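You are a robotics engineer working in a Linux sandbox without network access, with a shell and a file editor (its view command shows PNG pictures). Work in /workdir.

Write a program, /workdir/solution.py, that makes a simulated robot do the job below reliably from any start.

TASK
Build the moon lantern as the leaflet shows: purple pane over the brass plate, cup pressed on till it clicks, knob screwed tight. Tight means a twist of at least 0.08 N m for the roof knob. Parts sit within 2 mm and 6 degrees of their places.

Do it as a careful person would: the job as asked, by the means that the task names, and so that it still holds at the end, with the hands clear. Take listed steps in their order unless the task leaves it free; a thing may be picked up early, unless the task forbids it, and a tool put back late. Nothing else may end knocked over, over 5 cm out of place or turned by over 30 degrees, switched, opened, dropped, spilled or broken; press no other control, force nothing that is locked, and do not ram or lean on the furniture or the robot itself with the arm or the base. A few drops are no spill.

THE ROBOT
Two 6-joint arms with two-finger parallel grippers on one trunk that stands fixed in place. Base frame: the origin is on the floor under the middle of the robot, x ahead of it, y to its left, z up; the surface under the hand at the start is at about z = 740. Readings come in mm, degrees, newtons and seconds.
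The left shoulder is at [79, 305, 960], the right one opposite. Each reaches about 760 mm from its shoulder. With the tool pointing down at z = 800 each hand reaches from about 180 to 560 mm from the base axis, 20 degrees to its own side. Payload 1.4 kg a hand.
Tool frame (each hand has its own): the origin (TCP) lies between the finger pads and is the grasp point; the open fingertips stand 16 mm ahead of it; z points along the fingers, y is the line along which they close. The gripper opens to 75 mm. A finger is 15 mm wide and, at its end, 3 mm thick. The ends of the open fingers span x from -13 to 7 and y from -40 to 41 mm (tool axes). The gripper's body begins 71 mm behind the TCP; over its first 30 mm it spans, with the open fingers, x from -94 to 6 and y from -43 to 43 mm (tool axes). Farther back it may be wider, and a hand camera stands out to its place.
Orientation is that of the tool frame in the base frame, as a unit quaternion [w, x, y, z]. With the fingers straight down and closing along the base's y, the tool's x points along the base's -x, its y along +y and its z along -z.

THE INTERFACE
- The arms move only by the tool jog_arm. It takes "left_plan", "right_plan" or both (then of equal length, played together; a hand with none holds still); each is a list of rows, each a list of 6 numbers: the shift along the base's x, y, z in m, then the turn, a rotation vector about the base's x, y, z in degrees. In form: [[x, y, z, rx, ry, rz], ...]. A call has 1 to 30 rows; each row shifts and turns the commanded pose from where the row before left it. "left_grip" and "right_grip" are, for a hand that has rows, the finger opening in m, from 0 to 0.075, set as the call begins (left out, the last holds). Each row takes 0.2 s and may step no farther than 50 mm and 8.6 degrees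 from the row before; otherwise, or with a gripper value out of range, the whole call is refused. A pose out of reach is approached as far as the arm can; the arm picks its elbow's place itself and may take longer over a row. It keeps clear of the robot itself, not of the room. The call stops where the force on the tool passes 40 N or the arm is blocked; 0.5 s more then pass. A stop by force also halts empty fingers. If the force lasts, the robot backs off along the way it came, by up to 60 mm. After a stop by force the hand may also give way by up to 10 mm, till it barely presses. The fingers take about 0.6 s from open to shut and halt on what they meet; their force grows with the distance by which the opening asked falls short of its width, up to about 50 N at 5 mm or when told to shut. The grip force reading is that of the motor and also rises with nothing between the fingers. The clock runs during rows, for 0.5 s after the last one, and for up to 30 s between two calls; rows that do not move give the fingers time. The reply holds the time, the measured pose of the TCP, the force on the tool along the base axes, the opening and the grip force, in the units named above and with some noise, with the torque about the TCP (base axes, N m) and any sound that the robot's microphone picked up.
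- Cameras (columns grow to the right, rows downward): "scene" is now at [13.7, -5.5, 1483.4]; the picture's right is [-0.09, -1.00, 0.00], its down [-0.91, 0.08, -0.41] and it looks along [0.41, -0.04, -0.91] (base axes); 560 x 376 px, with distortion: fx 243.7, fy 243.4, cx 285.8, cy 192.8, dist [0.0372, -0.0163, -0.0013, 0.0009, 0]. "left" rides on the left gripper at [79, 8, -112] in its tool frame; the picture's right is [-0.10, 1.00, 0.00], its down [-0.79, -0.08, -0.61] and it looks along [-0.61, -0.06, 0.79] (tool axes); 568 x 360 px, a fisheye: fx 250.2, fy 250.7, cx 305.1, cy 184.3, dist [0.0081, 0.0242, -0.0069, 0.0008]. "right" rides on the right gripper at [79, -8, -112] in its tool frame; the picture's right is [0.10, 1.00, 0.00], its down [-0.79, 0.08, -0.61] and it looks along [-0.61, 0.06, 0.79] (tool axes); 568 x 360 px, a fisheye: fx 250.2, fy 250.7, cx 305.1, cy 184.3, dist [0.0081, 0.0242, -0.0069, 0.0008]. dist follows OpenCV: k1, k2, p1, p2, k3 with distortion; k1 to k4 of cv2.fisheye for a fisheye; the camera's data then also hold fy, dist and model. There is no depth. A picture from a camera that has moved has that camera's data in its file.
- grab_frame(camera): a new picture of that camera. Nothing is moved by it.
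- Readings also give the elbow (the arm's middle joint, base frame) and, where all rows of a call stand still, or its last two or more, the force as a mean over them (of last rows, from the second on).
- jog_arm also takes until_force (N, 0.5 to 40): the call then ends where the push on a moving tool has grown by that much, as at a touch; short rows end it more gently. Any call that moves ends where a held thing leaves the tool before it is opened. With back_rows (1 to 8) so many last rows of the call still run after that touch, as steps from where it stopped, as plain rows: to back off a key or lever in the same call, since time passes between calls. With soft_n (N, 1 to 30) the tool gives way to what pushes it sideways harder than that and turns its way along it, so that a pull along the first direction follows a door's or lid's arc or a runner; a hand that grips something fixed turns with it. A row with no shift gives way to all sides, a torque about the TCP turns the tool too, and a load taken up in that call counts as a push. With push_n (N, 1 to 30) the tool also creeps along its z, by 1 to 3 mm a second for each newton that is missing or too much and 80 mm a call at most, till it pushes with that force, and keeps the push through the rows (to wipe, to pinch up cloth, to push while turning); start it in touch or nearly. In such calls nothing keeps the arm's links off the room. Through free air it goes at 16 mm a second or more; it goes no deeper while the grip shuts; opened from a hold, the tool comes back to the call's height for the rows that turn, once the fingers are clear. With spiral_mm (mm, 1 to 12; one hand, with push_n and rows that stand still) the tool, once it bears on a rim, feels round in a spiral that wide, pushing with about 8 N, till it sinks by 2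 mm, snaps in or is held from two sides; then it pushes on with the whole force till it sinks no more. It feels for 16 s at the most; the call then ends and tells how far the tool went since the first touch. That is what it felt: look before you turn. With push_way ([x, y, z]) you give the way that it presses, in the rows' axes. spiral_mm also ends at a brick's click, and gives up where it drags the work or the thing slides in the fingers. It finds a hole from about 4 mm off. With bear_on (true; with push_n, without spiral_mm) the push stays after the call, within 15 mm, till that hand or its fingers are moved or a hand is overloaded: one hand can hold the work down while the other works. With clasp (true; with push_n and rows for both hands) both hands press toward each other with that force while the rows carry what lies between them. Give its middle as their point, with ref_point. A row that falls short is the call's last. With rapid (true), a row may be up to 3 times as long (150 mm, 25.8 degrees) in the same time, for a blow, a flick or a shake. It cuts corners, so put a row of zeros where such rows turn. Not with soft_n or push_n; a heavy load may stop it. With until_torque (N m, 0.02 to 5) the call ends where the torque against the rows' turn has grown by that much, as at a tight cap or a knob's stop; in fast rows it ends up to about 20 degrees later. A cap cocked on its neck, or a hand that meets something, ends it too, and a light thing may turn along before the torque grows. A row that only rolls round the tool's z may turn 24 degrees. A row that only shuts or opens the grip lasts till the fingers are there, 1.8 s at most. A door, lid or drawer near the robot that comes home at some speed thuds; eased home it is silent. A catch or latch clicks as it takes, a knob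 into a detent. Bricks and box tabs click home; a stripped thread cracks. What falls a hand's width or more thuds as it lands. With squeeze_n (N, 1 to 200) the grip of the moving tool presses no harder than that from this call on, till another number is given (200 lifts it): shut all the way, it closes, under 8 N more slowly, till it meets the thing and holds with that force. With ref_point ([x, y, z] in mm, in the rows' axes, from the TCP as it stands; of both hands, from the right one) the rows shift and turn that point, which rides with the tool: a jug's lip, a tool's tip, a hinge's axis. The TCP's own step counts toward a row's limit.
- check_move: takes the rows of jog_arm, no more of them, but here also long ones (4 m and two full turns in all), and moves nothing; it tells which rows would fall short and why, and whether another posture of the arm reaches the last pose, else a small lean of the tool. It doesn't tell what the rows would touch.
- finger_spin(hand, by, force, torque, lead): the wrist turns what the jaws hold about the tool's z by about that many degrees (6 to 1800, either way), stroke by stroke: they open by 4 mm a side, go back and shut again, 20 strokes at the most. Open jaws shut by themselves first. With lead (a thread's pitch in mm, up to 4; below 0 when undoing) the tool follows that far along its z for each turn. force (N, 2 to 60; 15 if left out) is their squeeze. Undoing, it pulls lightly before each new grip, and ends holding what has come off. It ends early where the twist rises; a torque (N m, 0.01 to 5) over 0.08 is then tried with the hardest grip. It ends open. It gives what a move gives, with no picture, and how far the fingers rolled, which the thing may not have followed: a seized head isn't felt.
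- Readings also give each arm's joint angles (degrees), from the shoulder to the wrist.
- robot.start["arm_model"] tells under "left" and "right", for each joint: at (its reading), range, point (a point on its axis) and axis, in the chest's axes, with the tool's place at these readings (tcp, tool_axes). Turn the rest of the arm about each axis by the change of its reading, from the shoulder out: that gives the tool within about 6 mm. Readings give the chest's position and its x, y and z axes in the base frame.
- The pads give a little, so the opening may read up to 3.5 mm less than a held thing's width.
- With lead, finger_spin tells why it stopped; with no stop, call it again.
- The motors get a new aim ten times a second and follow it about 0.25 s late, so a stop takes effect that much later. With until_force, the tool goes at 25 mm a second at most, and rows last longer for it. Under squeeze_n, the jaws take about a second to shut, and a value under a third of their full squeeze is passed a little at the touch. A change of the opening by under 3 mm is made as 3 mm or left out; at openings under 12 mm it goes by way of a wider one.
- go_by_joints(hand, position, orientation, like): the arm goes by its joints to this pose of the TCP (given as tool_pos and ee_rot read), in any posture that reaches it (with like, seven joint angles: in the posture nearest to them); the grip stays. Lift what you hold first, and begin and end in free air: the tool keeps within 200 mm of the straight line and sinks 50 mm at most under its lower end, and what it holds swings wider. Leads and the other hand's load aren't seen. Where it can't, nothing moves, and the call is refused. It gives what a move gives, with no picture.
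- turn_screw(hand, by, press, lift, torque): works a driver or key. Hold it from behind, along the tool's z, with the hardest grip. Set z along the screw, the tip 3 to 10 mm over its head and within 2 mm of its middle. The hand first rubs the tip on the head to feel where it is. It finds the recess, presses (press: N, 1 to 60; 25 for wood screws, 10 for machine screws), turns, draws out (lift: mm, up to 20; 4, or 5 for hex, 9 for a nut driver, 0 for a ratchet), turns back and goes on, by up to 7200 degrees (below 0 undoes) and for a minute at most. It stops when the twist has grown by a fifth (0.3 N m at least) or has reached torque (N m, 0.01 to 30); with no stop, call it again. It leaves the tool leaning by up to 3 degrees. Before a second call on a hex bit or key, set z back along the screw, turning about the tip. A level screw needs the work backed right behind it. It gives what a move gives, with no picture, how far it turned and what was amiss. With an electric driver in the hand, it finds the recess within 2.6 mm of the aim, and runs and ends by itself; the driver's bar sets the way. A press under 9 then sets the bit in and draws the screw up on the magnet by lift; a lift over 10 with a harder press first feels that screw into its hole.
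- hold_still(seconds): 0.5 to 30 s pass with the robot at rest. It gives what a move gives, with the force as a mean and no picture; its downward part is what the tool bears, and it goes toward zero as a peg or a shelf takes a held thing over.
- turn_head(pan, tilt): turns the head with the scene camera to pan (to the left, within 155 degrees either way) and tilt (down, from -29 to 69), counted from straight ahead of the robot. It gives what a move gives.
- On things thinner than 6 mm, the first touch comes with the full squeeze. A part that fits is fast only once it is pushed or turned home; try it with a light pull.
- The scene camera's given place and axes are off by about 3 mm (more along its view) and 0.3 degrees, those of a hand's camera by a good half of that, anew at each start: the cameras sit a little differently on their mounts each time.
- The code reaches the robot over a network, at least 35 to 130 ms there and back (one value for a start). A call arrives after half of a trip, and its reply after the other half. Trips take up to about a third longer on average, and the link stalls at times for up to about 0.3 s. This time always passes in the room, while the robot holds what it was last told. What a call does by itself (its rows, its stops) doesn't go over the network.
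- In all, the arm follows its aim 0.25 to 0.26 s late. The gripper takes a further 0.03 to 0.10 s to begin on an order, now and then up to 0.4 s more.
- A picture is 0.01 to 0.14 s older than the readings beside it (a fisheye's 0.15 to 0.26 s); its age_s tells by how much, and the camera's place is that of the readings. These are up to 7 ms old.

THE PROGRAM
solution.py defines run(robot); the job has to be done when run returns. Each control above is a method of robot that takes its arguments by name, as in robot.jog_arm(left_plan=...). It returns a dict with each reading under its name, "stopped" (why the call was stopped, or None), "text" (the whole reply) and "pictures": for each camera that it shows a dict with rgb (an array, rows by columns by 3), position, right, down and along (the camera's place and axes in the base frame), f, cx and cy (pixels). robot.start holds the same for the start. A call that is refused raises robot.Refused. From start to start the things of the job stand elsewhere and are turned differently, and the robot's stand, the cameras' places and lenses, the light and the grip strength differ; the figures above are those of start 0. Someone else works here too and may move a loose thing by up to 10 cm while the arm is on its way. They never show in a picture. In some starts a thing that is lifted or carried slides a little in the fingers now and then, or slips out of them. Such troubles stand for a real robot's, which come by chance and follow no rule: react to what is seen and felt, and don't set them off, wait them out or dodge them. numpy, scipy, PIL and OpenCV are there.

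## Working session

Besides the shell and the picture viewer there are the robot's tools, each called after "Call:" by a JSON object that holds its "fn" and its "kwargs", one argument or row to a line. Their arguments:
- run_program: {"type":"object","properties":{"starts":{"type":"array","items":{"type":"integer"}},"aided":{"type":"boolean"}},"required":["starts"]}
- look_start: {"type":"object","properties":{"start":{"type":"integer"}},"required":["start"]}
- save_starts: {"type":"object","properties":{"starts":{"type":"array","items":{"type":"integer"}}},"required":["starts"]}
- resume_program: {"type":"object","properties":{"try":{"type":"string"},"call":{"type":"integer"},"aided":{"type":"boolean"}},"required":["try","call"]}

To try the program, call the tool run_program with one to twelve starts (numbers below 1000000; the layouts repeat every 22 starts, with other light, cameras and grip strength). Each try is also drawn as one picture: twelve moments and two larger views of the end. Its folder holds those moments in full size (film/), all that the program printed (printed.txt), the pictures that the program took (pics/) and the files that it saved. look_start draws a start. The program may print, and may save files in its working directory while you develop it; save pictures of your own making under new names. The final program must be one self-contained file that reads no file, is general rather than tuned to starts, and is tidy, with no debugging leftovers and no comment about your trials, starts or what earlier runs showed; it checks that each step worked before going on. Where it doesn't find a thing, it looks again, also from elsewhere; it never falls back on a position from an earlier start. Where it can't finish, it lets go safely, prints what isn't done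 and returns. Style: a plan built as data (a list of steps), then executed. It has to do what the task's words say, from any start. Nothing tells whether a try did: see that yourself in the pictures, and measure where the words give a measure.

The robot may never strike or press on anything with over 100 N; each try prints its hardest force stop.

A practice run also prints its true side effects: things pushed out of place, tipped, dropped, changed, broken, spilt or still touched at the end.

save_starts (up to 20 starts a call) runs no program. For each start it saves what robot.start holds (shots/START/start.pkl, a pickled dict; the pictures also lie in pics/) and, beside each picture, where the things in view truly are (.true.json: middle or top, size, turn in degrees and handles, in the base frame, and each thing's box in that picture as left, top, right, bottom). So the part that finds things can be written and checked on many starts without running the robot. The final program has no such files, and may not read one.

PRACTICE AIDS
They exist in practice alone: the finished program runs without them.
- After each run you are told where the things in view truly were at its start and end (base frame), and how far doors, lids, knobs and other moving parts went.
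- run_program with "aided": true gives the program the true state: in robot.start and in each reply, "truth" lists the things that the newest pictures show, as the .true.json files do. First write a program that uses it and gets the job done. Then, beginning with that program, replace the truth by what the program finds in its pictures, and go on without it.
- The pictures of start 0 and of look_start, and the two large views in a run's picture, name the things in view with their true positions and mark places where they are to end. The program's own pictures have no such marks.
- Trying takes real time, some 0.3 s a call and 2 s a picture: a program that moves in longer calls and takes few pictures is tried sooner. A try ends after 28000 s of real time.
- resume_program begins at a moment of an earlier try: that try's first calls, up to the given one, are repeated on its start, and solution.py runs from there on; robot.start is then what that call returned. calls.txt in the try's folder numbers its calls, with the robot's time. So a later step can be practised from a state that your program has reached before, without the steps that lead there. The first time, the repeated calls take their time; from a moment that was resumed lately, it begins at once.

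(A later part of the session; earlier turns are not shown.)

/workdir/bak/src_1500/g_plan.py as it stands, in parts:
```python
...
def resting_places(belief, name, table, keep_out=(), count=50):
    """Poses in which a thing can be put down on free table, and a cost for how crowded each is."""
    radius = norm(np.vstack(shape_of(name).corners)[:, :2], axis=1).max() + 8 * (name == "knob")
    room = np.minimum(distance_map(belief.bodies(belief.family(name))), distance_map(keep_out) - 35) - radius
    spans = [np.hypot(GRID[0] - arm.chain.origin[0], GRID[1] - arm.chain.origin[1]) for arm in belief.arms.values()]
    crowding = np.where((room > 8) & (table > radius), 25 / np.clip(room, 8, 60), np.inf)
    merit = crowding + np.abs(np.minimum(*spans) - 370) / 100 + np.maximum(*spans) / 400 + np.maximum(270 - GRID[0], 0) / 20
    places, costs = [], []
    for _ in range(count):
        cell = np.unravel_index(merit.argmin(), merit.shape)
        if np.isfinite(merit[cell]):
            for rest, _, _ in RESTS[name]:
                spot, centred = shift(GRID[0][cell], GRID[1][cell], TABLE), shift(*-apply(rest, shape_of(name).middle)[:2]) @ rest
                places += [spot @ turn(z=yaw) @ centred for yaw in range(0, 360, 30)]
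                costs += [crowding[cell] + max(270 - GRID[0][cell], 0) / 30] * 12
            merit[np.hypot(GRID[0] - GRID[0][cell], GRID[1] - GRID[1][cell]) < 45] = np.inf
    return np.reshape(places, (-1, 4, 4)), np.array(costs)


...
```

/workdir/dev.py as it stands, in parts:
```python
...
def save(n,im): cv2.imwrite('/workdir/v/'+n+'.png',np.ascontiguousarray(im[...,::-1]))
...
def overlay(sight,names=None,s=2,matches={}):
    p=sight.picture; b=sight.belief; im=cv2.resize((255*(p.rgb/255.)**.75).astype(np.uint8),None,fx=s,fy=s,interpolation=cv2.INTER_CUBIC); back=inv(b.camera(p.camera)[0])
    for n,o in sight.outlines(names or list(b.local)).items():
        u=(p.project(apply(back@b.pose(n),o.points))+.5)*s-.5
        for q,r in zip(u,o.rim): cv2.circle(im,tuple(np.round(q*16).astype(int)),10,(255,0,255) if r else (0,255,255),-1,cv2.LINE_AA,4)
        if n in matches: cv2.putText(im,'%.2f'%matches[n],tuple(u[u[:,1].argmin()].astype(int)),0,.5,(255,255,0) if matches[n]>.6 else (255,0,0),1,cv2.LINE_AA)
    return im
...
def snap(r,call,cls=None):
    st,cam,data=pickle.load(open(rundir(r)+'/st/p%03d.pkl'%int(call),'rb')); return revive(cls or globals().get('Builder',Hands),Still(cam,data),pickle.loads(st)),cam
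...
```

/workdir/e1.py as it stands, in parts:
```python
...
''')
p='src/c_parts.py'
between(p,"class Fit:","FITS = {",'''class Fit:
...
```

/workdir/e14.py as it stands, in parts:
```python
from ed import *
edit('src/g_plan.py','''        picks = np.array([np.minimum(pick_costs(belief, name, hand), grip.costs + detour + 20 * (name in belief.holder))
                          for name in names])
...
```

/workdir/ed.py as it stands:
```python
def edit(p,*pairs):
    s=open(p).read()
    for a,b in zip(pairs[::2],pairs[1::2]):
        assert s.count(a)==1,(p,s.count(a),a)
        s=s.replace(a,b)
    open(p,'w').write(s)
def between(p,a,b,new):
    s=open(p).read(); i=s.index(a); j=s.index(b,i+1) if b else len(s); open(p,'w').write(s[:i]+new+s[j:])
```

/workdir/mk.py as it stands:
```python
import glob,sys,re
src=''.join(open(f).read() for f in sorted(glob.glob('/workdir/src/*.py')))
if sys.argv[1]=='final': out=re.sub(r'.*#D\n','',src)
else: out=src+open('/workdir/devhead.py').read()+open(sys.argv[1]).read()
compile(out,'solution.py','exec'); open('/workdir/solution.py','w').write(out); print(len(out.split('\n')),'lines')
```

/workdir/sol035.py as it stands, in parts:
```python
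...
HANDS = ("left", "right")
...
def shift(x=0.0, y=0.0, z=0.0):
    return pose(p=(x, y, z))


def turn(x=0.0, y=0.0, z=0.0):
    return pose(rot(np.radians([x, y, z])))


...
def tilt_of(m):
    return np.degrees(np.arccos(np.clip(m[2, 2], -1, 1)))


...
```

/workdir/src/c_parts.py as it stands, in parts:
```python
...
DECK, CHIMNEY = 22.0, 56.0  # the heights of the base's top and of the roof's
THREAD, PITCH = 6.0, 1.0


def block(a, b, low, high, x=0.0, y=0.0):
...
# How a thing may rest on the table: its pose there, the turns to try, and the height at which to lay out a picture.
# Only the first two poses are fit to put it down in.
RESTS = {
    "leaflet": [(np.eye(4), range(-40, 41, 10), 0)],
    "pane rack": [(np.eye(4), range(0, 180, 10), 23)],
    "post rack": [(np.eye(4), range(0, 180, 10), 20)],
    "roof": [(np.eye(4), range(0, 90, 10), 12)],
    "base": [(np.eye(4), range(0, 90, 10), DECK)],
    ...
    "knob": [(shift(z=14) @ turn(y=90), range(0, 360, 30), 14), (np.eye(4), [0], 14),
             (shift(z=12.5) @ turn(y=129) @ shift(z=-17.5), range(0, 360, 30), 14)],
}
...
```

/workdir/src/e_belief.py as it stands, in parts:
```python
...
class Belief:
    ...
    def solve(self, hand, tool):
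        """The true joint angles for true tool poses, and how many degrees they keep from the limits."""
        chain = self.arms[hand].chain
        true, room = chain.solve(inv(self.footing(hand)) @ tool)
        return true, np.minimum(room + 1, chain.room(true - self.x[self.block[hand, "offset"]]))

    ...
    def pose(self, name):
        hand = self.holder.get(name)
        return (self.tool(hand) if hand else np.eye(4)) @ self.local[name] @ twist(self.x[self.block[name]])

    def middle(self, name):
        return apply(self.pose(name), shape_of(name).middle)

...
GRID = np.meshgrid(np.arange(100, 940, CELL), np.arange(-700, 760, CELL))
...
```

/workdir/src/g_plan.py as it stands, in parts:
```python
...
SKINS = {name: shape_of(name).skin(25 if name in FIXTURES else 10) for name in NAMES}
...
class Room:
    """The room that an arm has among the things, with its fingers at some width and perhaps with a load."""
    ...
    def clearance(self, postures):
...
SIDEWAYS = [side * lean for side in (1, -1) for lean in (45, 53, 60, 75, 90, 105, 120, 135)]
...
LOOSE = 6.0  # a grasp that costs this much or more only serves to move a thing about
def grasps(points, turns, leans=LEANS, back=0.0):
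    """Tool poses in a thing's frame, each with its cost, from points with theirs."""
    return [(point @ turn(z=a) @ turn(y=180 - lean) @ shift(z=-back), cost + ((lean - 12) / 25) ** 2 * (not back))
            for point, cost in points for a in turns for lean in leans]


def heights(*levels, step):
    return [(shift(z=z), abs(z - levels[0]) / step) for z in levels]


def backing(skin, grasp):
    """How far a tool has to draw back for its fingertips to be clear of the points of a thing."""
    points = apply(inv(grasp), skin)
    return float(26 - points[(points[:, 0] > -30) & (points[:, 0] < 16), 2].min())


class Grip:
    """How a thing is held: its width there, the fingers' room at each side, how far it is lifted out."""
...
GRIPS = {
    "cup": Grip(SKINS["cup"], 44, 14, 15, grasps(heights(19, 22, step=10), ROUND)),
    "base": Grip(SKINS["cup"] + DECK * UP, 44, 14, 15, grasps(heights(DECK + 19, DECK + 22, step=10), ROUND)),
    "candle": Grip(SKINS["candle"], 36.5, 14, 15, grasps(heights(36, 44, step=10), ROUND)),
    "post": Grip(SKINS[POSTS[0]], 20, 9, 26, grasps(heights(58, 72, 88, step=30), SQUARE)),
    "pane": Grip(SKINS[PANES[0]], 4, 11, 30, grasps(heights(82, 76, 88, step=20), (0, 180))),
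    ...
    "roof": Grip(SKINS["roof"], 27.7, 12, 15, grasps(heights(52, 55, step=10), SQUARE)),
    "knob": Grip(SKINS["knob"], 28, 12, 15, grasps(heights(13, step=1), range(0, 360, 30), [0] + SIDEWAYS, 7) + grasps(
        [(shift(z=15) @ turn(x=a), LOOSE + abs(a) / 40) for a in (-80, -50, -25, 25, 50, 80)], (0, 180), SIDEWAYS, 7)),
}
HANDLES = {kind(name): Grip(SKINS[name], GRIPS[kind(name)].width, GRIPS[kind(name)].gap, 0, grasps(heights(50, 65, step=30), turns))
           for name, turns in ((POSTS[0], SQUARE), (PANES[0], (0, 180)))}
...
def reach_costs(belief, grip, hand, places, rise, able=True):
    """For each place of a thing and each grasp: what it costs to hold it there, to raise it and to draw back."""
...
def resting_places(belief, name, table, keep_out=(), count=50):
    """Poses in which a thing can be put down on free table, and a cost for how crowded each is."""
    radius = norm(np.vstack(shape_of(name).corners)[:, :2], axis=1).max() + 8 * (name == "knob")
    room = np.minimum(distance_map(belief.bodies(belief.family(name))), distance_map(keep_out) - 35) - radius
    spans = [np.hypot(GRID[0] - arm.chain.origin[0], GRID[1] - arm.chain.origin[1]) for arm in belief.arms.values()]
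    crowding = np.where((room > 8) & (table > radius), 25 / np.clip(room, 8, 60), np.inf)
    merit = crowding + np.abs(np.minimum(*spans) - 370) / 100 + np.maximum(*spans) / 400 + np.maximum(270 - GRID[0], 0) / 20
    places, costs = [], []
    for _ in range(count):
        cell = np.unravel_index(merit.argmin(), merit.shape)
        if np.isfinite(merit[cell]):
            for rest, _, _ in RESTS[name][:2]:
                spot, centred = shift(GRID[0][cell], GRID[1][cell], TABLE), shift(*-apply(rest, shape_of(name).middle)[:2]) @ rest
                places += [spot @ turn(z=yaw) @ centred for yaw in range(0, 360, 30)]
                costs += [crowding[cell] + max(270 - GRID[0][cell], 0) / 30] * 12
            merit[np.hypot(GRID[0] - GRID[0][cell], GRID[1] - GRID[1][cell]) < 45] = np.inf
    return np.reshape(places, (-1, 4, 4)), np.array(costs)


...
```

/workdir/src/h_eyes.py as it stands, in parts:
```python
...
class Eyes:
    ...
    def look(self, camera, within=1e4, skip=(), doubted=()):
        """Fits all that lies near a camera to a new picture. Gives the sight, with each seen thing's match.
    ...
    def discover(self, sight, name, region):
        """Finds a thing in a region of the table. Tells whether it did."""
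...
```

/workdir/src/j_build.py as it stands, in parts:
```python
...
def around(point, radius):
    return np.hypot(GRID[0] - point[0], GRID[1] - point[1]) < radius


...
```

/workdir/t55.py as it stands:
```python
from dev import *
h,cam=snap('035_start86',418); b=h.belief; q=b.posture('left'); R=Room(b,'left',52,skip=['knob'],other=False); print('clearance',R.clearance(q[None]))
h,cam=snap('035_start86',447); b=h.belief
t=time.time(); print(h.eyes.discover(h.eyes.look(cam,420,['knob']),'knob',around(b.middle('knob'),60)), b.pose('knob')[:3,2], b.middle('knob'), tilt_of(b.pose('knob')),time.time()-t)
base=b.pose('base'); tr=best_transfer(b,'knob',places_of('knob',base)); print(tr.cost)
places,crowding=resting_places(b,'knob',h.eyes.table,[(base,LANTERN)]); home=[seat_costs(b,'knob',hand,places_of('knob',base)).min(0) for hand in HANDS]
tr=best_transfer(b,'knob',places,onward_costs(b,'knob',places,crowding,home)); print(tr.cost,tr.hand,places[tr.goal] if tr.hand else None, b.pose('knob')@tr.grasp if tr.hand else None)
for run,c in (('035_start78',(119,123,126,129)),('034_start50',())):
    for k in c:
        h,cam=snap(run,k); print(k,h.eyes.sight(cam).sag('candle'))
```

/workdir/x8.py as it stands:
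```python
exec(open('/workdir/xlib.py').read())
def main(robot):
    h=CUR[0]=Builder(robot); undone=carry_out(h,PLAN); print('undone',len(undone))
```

```bash
cd /workdir && cat >> t55.py <<'E'
h,cam=snap('035_start86',447); b=h.belief; S=h.eyes.look(cam,420,['knob']); h.eyes.discover(S,'knob',around(b.middle('knob'),60))
save('a',np.hstack([cv2.resize(S.picture.rgb,None,fx=4,fy=4,interpolation=cv2.INTER_CUBIC)[400:1000,850:1600],overlay(S,s=4)[400:1000,850:1600]]))
g=GRIPS['knob']
for hand in HANDS:
    rc=reach_costs(b,g,hand,b.pose('knob')[None],g.lift)[0]; able=np.flatnonzero(np.isfinite(rc)); print(hand,len(able))
    if len(able):
        R=Room(b,hand,g.width+2*g.gap,other=False); T=b.pose('knob')@g.poses[able]; print(np.c_[able,T[:,:3,2],T[:,:3,1],R.clearance(b.solve(hand,T)[0])])
E
python t55.py | tail -22
```

```text
clearance [-16.11]
True [-0.41 -0.66 -0.63] [339.61 152.76 752.5 ] 128.9992306381389 1.1026866436004639
inf
inf None None None
119 -0.0
123 6.0
126 9.5
129 10.5
left 8
[[  5.     0.33   0.53  -0.78   0.85  -0.53  -0.   -34.94]
 [  6.     0.22   0.35  -0.91   0.85  -0.53  -0.   -42.75]
 [  7.     0.08   0.13  -0.99   0.85  -0.53  -0.    -7.39]
 [  8.    -0.06  -0.09  -0.99   0.85  -0.53  -0.    -6.38]
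 [115.     0.33   0.53  -0.78  -0.85   0.53   0.   -14.31]
 [116.     0.22   0.35  -0.91  -0.85   0.53   0.    -9.92]
 [117.     0.08   0.13  -0.99  -0.85   0.53   0.    -7.53]
 [118.    -0.06  -0.09  -0.99  -0.85   0.53   0.    -8.01]]
right 2
[[115.     0.33   0.53  -0.78  -0.85   0.53   0.    -9.52]
 [116.     0.22   0.35  -0.91  -0.85   0.53   0.    -9.92]]
```

View /workdir/v/a.png

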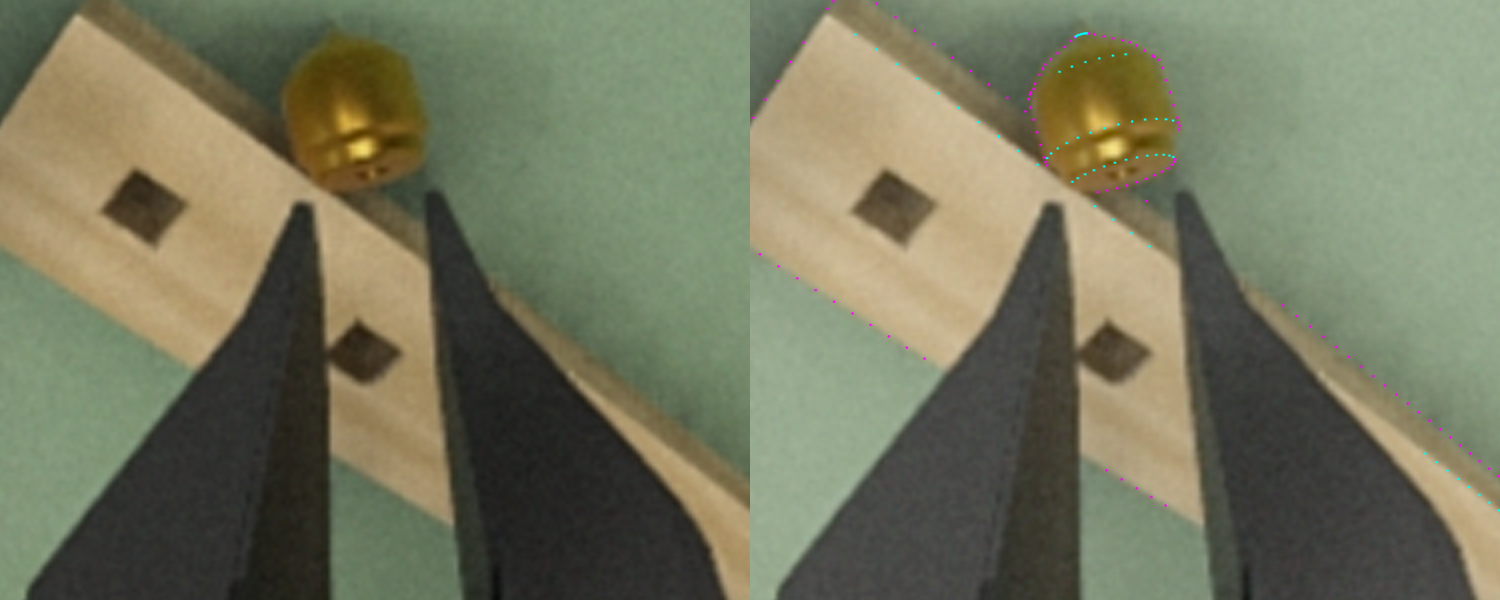

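```bash
cd /workdir && python - <<'E'
from ed import *
edit('src/c_parts.py','''# Only the first two poses are fit to put it down in.
''','',
'''             (shift(z=12.5) @ turn(y=129) @ shift(z=-17.5), range(0, 360, 30), 14)],''','''             (shift(z=12.5) @ turn(y=ON_ITS_CONE) @ shift(z=-17.5), range(0, 360, 30), 14)],''',
'THREAD, PITCH = 6.0, 1.0\n','THREAD, PITCH = 6.0, 1.0\nON_ITS_CONE = 129  # the tilt of the knob when it has rolled onto its pointed end\n')
edit('src/g_plan.py','for rest, _, _ in RESTS[name][:2]:','for rest, _, _ in RESTS[name]:',
'costs += [crowding[cell] + max(270 - GRID[0][cell], 0) / 30] * 12','costs += [crowding[cell] + max(270 - GRID[0][cell], 0) / 30 + 3 * (tilt_of(rest) > 100)] * 12',
'''        [(shift(z=15) @ turn(x=a), LOOSE + abs(a) / 40) for a in (-80, -50, -25, 25, 50, 80)], (0, 180), SIDEWAYS, 7)),''',
'''        [(shift(z=15) @ turn(y=90 - tilt) @ turn(x=a), LOOSE + abs(a) / 40)
         for tilt in (90, ON_ITS_CONE) for a in (-80, -50, -25, 25, 50, 80)], (0, 180), SIDEWAYS, 7)),''')
E
python t55.py | head -14; cp o2.txt o_old.txt 2>/dev/null; (python t18.py 0 1 2 3 4 5 6 7 8 9 10 > o1.txt & python t18.py 11 12 13 14 15 16 17 18 19 20 21 > o2.txt; wait) 2>&1 | tail; cat o1.txt o2.txt | cut -c1-420
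```

```text
clearance [-16.11]
True [-0.41 -0.66 -0.63] [339.61 152.76 752.5 ] 128.9992306381389 1.171834945678711
inf
inf None None None
119 -0.0
123 6.0
126 9.5
129 10.5
left 44
[[  5.     0.33   0.53  -0.78   0.85  -0.53  -0.   -34.94]
 [  6.     0.22   0.35  -0.91   0.85  -0.53  -0.   -42.75]
 [  7.     0.08   0.13  -0.99   0.85  -0.53  -0.    -7.39]
 [  8.    -0.06  -0.09  -0.99   0.85  -0.53  -0.    -6.38]
 [115.     0.33   0.53  -0.78  -0.85   0.53   0.   -14.31]
0 11s cu:2.0r <SITE 26.0 22.0 [300,-50,740] 95.0> ca:1.1l po:1.9l po:1.3l po:1.4l po:1.6l pu:1.6r or:1.9r ye:1.8r te:1.4r cr:2.3l ro:2.0r kn:3.2l
1 9s cu:2.0r <SITE 35.9 23.3 [345,-10,740] -173.0> ca:1.1l po:1.4l po:1.6l po:1.6l po:1.8l pu:1.8r or:1.6r ye:2.1r te:1.5r cr:2.2l ro:2.1r kn:3.2l
2 11s cu:1.8r <SITE 19.9 19.9 [347,-39,740] 171.0> ca:1.2l po:1.5l po:1.8l po:1.4l po:1.5l pu:1.8r or:1.4r ye:1.8r te:1.5r cr:2.3l ro:inf- <RELAY roof 4.7 right [492,-220,740] beat inf> ro:2.1r kn:3.0l
3 12s cu:2.2l <SITE 141.9 22.1 [315,-70,740] 179.0> ca:1.5l po:1.5l po:1.4l po:2.1l po:1.7l pu:1.6r or:1.4r ye:1.8r te:1.4r cr:2.2l ro:2.2r kn:3.1l
4 9s cu:2.3r <SITE 29.6 26.8 [375,-10,740] -174.0> ca:1.2l po:2.0l po:1.7l po:1.8l po:4.8l pu:1.7r or:1.7r ye:2.9r te:1.6r cr:2.2l ro:2.1r kn:2.9l
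5 23s cu:2.1l <SITE 348.4 49.2 [375,-30,740] -178.0> <RELAY roof 3.4 right [376,-492,740] beat inf> ca:1.1l po:inf- <NUDGE post rack 6.1 [1,-38,0,0,0,-12]> <slide 2.4 left post 3> po:2.6l po:2.2l po:3.0l po:1.5l pu:1.8r <NUDGE pane rack 7.3 [0,-20,0,0,0,-23]> <slide 1.7 right orange> pu:1.7r or:1.6r ye:2.6r te:1.6r cr:2.3l ro:2.1r kn:inf- <RELAY knob 4.3 left [331,301,754] beat inf> kn:2.7l
6 17s cu:1.9l <SITE 57.4 32.3 [360,-30,740] 16.0> ca:1.1l po:inf- <NUDGE post rack 6.5 [0,0,0,0,0,-12]> <slide 2.2 left post 3> po:2.3l po:1.6l po:2.3l po:2.1l pu:1.5r or:2.6r ye:2.2r te:1.7r cr:2.2l ro:2.2l kn:3.3l
7 16s cu:3.6r <SITE 249.3 51.0 [420,30,740] 93.0> ca:1.7l po:1.6l po:1.5l po:1.4l po:2.1l pu:4.6r <NUDGE pane rack 13.0 [5,-38,0,0,0,-23]> <RELAY roof 3.8 right [424,-540,740] beat inf> <slide 2.7 right orange> pu:4.2r or:3.0r ye:4.3r te:2.1r cr:2.6l ro:2.5r kn:inf- <RELAY knob 5.0 left [367,-181,754] beat inf> kn:2.9r
8 9s cu:3.6r <SITE 245.5 31.5 [375,-10,740] 85.0> <RELAY roof 5.2 left [468,636,740] beat inf> ca:1.1l po:5.6l po:1.7l po:1.7l po:2.0l pu:1.9r or:2.1r ye:2.1r te:1.7r cr:2.2l ro:2.4l kn:inf- <RELAY knob 5.9 left [303,-205,754] beat inf> kn:3.0r
9 12s cu:2.2r <SITE 48.9 27.9 [375,-10,740] -93.0> ca:1.1l po:1.6l po:1.7l po:1.5l po:2.5l pu:1.6r or:1.7r ye:3.0r te:2.1r cr:2.2l ro:2.2r kn:inf- <RELAY knob 12.0 left [324,-206,754] beat inf> kn:4.7r
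10 10s cu:1.8r <SITE 22.5 22.5 [349,-140,740] -164.0> ca:1.4l po:1.6l po:1.5l po:4.8l po:2.8r pu:1.4r or:1.6r ye:3.5r te:1.5r cr:2.2r ro:2.3r kn:2.8l
11 7s cu:2.4l <SITE 247.4 27.7 [375,-30,740] 82.0> ca:1.1l po:1.5l po:3.2l po:1.9l po:4.2l pu:1.8r or:2.0r ye:1.9r te:1.6r cr:2.3l ro:2.5r kn:4.3l
12 18s cu:3.2r <SITE 337.9 49.4 [420,-30,740] 92.0> <RELAY crown 4.0 left [428,528,740] beat inf> ca:inf- <RELAY candle inf None None beat inf> <NUDGE post rack 32.3 [-38,0,0,0,0,-12]> <slide 2.2 left post 2> ca:3.9l po:5.9l po:1.6l po:1.8l po:1.7l pu:2.9r <NUDGE pane rack 8.6 [14,-15,0,0,0,23]> <slide 1.6 right orange> pu:2.7r or:1.9r ye:1.9r te:1.8r cr:2.5l ro:4.0r kn:3.9l
13 16s cu:2.6l <SITE 48.7 35.2 [330,-10,740] -107.0> <RELAY crown 4.1 left [472,572,740] beat inf> ca:1.1l po:1.5l po:1.6l po:1.5l po:1.7l pu:1.5r or:1.6r <NUDGE pane rack 7.1 [14,-35,0,0,0,0]> <slide 1.7 right orange> or:1.6r ye:3.0r te:1.7r cr:2.3l ro:2.2r kn:3.1l
14 18s cu:2.0l <SITE 33.2 33.2 [356,50,740] 91.0> ca:3.1l po:1.4l po:1.4l po:1.5l po:1.7l pu:2.7r <NUDGE pane rack 8.9 [28,-26,0,0,0,-12]> <slide 1.6 right orange> pu:2.6r or:2.8r ye:2.0r te:1.7r cr:2.2l ro:2.3r kn:3.0l
15 13s cu:2.1r <SITE 36.5 23.0 [315,-130,740] -6.0> ca:1.4l po:1.6l po:1.9l po:1.6l po:3.6r pu:1.3r or:1.5r ye:1.7r te:1.5r cr:2.6l ro:2.1r kn:3.0l
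16 9s cu:2.3r <SITE 338.2 31.5 [390,-30,740] -101.0> ca:1.2l po:1.6l po:2.0l po:2.7l po:6.6l pu:1.6r or:1.7r ye:3.0r te:2.0r cr:2.3l ro:2.2r kn:4.7l
17 18s cu:2.2l <SITE 63.0 36.7 [375,-10,740] -90.0> ca:1.2l po:1.5l po:1.8l po:1.6l po:2.3l pu:1.7r <NUDGE pane rack 9.2 [38,0,0,0,0,12]> <slide 1.6 right orange> pu:1.6r or:1.6r ye:2.4r te:2.2r cr:2.2l ro:2.2r kn:inf- <RELAY knob 4.5 left [331,-225,754] beat inf> kn:3.0r
18 11s cu:3.3r <SITE inf 27.3 [375,-10,740] 5.0> ca:1.1l po:1.5l po:1.5l po:1.4l po:1.9l pu:1.5r or:2.4r ye:1.9r te:1.8r cr:2.5l ro:2.2r kn:4.9l
19 11s cu:2.2l <SITE 44.1 22.1 [315,-70,740] -90.0> ca:1.2l po:2.1l po:1.4l po:1.5l po:1.7l pu:1.4r or:1.4r ye:1.8r te:1.7r cr:2.2l ro:2.4r kn:2.9l
20 14s cu:2.1r <SITE 21.8 21.8 [363,-17,740] -79.0> ca:1.1l po:2.0l po:1.3l po:1.4l po:1.5l pu:1.6r or:1.5r ye:1.9r te:2.5r cr:2.3l ro:2.1r kn:inf- <RELAY knob 4.3 left [276,202,754] beat inf> kn:4.3l
21 11s cu:2.2r <SITE 140.2 24.4 [330,-10,740] 6.0> <RELAY crown 3.7 left [384,560,740] beat inf> ca:1.1l po:2.0l po:1.4l po:1.5l po:1.8l pu:1.4r or:1.8r ye:1.6r te:1.7r cr:2.2l ro:2.1r kn:3.0l
```

```bash
cd /workdir && python t55.py | sed -n 9,56p | sort -k9 -n -r | awk '{print}' | head -50 | cut -c1-100
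```

```text
right 17
left 44
[[115.     0.33   0.53  -0.78  -0.85   0.53   0.    -9.52]
 [585.    -0.24   0.1   -0.97   0.37   0.93  -0.    -6.01]]
 [584.    -0.    -0.    -1.     0.37   0.93  -0.    -4.8 ]
 [583.     0.24  -0.1   -0.97   0.37   0.93  -0.    -4.49]
 [554.    -0.5   -0.07  -0.87  -0.14   0.99  -0.    -9.52]
 [553.    -0.26  -0.04  -0.97  -0.14   0.99  -0.    -6.  ]
 [552.    -0.    -0.    -1.    -0.14   0.99  -0.    -2.36]
 [551.     0.26   0.04  -0.97  -0.14   0.99  -0.    -1.96]
 [522.    -0.42  -0.27  -0.87  -0.54   0.84  -0.    -9.53]
 [521.    -0.22  -0.14  -0.97  -0.54   0.84  -0.    -9.92]
 [520.    -0.    -0.    -1.    -0.54   0.84  -0.    -7.92]
 [519.     0.22   0.14  -0.97  -0.54   0.84  -0.    -7.18]
 [518.     0.42   0.27  -0.87  -0.54   0.84  -0.    -8.7 ]
 [496.    -0.    -0.    -1.     0.54  -0.84   0.    -5.03]
 [495.     0.22   0.14  -0.97   0.54  -0.84   0.    -8.64]
 [490.    -0.06  -0.5   -0.87  -0.99   0.12   0.    -9.53]
 [489.    -0.03  -0.26  -0.97  -0.99   0.12   0.    -9.94]
 [488.    -0.    -0.    -1.    -0.99   0.12   0.    -7.92]
 [487.     0.03   0.26  -0.97  -0.99   0.12   0.    -8.53]
 [467.    -0.09  -0.7   -0.71   0.99  -0.12  -0.    -9.06]
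 [466.    -0.06  -0.5   -0.87   0.99  -0.12  -0.    -9.87]
 [465.    -0.03  -0.26  -0.97   0.99  -0.12  -0.    -8.53]
 [464.    -0.    -0.    -1.     0.99  -0.12  -0.    -7.92]
 [463.     0.03   0.26  -0.97   0.99  -0.12  -0.   -22.71]
 [462.     0.06   0.5   -0.87   0.99  -0.12  -0.   -44.18]
 [461.     0.07   0.6   -0.8    0.99  -0.12  -0.   -53.7 ]
 [435.     0.22  -0.67  -0.71   0.95   0.31  -0.    -8.5 ]
 [434.     0.15  -0.48  -0.87   0.95   0.31  -0.    -9.73]
 [433.     0.08  -0.25  -0.97   0.95   0.31  -0.    -7.17]
 [432.    -0.    -0.    -1.     0.95   0.31  -0.    -7.92]
 [431.    -0.08   0.25  -0.97   0.95   0.31  -0.   -14.38]
 [430.    -0.15   0.48  -0.87   0.95   0.31  -0.   -16.83]
 [403.     0.53  -0.47  -0.71   0.67   0.74  -0.    -7.4 ]
 [402.     0.37  -0.33  -0.87   0.67   0.74  -0.    -9.74]
 [401.     0.19  -0.17  -0.97   0.67   0.74  -0.    -7.17]
 [400.    -0.    -0.    -1.     0.67   0.74  -0.    -7.92]
 [399.    -0.19   0.17  -0.97   0.67   0.74  -0.    -8.8 ]
 [118.    -0.06  -0.09  -0.99  -0.85   0.53   0.    -8.01]
 [117.     0.08   0.13  -0.99  -0.85   0.53   0.    -7.53]
 [116.     0.22   0.35  -0.91  -0.85   0.53   0.    -9.92]
 [116.     0.22   0.35  -0.91  -0.85   0.53   0.    -9.92]
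 [115.     0.33   0.53  -0.78  -0.85   0.53   0.   -14.31]
 [  8.    -0.06  -0.09  -0.99   0.85  -0.53  -0.    -6.38]
 [  7.     0.08   0.13  -0.99   0.85  -0.53  -0.    -7.39]
[[  5.     0.33   0.53  -0.78   0.85  -0.53  -0.   -34.94]
 [  6.     0.22   0.35  -0.91   0.85  -0.53  -0.   -42.75]
```

```bash
cd /workdir && python - <<'E'
from ed import *
between('src/g_plan.py','    "knob": Grip(SKINS["knob"]','HANDLES = {','''    "knob": Grip(SKINS["knob"], 28, 12, 15, knob_grasps()),
}
''')
edit('src/g_plan.py','''def backing(skin, grasp):''','''def knob_grasps():
    """Square grasps; then, to move it about, slanting ones, and shallow ones for when it lies against something."""
    slants = [(shift(z=15) @ turn(y=90 - tilt) @ turn(x=a), LOOSE + abs(a) / 40)
              for tilt in (90, ON_ITS_CONE) for a in (-80, -50, -25, 25, 50, 80)]
    shallow = [(grasp @ shift(x=4), cost + 5) for grasp, cost in grasps(slants, (0, 180), (75, 90, 105, -75, -90, -105), 10)]
    return grasps(heights(13, step=1), range(0, 360, 30), [0] + SIDEWAYS, 7) + grasps(slants, (0, 180), SIDEWAYS, 7) + shallow


def backing(skin, grasp):''')
E
python t55.py | head -12; python t18.py 8 9 20 | cut -c1-400
```

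```text
clearance [-16.11]
True [-0.41 -0.66 -0.63] [339.61 152.76 752.5 ] 128.9992306381389 1.0131289958953857
inf
27.17132184673212 left [[ -0.31   0.87   0.39 349.2 ]
 [  0.55   0.5   -0.67 455.78]
 [ -0.78   0.    -0.63 763.51]
 [  0.     0.     0.     1.  ]] [[ -0.96  -0.14   0.26 334.25]
 [ -0.13   0.99   0.04 153.51]
 [ -0.26  -0.    -0.97 762.7 ]
 [  0.     0.     0.     1.  ]]
119 -0.0
123 6.0
8 9s cu:3.6r <SITE 245.5 31.5 [375,-10,740] 85.0> <RELAY roof 5.2 left [468,636,740] beat inf> ca:1.1l po:5.6l po:1.7l po:1.7l po:2.0l pu:1.9r or:2.1r ye:2.1r te:1.7r cr:2.2l ro:2.4l kn:inf- <RELAY knob 5.9 left [303,-205,754] beat inf> kn:3.0r
9 10s cu:2.2r <SITE 48.9 27.9 [375,-10,740] -93.0> ca:1.1l po:1.6l po:1.7l po:1.5l po:2.5l pu:1.6r or:1.7r ye:3.0r te:2.1r cr:2.2l ro:2.2r kn:inf- <RELAY knob 12.0 left [324,-206,754] beat inf> kn:4.7r
20 13s cu:2.1r <SITE 21.8 21.8 [363,-17,740] -79.0> ca:1.1l po:2.0l po:1.3l po:1.4l po:1.5l pu:1.6r or:1.5r ye:1.9r te:2.5r cr:2.3l ro:2.1r kn:inf- <RELAY knob 4.3 left [276,202,754] beat inf> kn:4.3l
```

```bash
cd /workdir && python mk.py x8.py && cp solution.py sol037.py
```

```text
2500 lines
```

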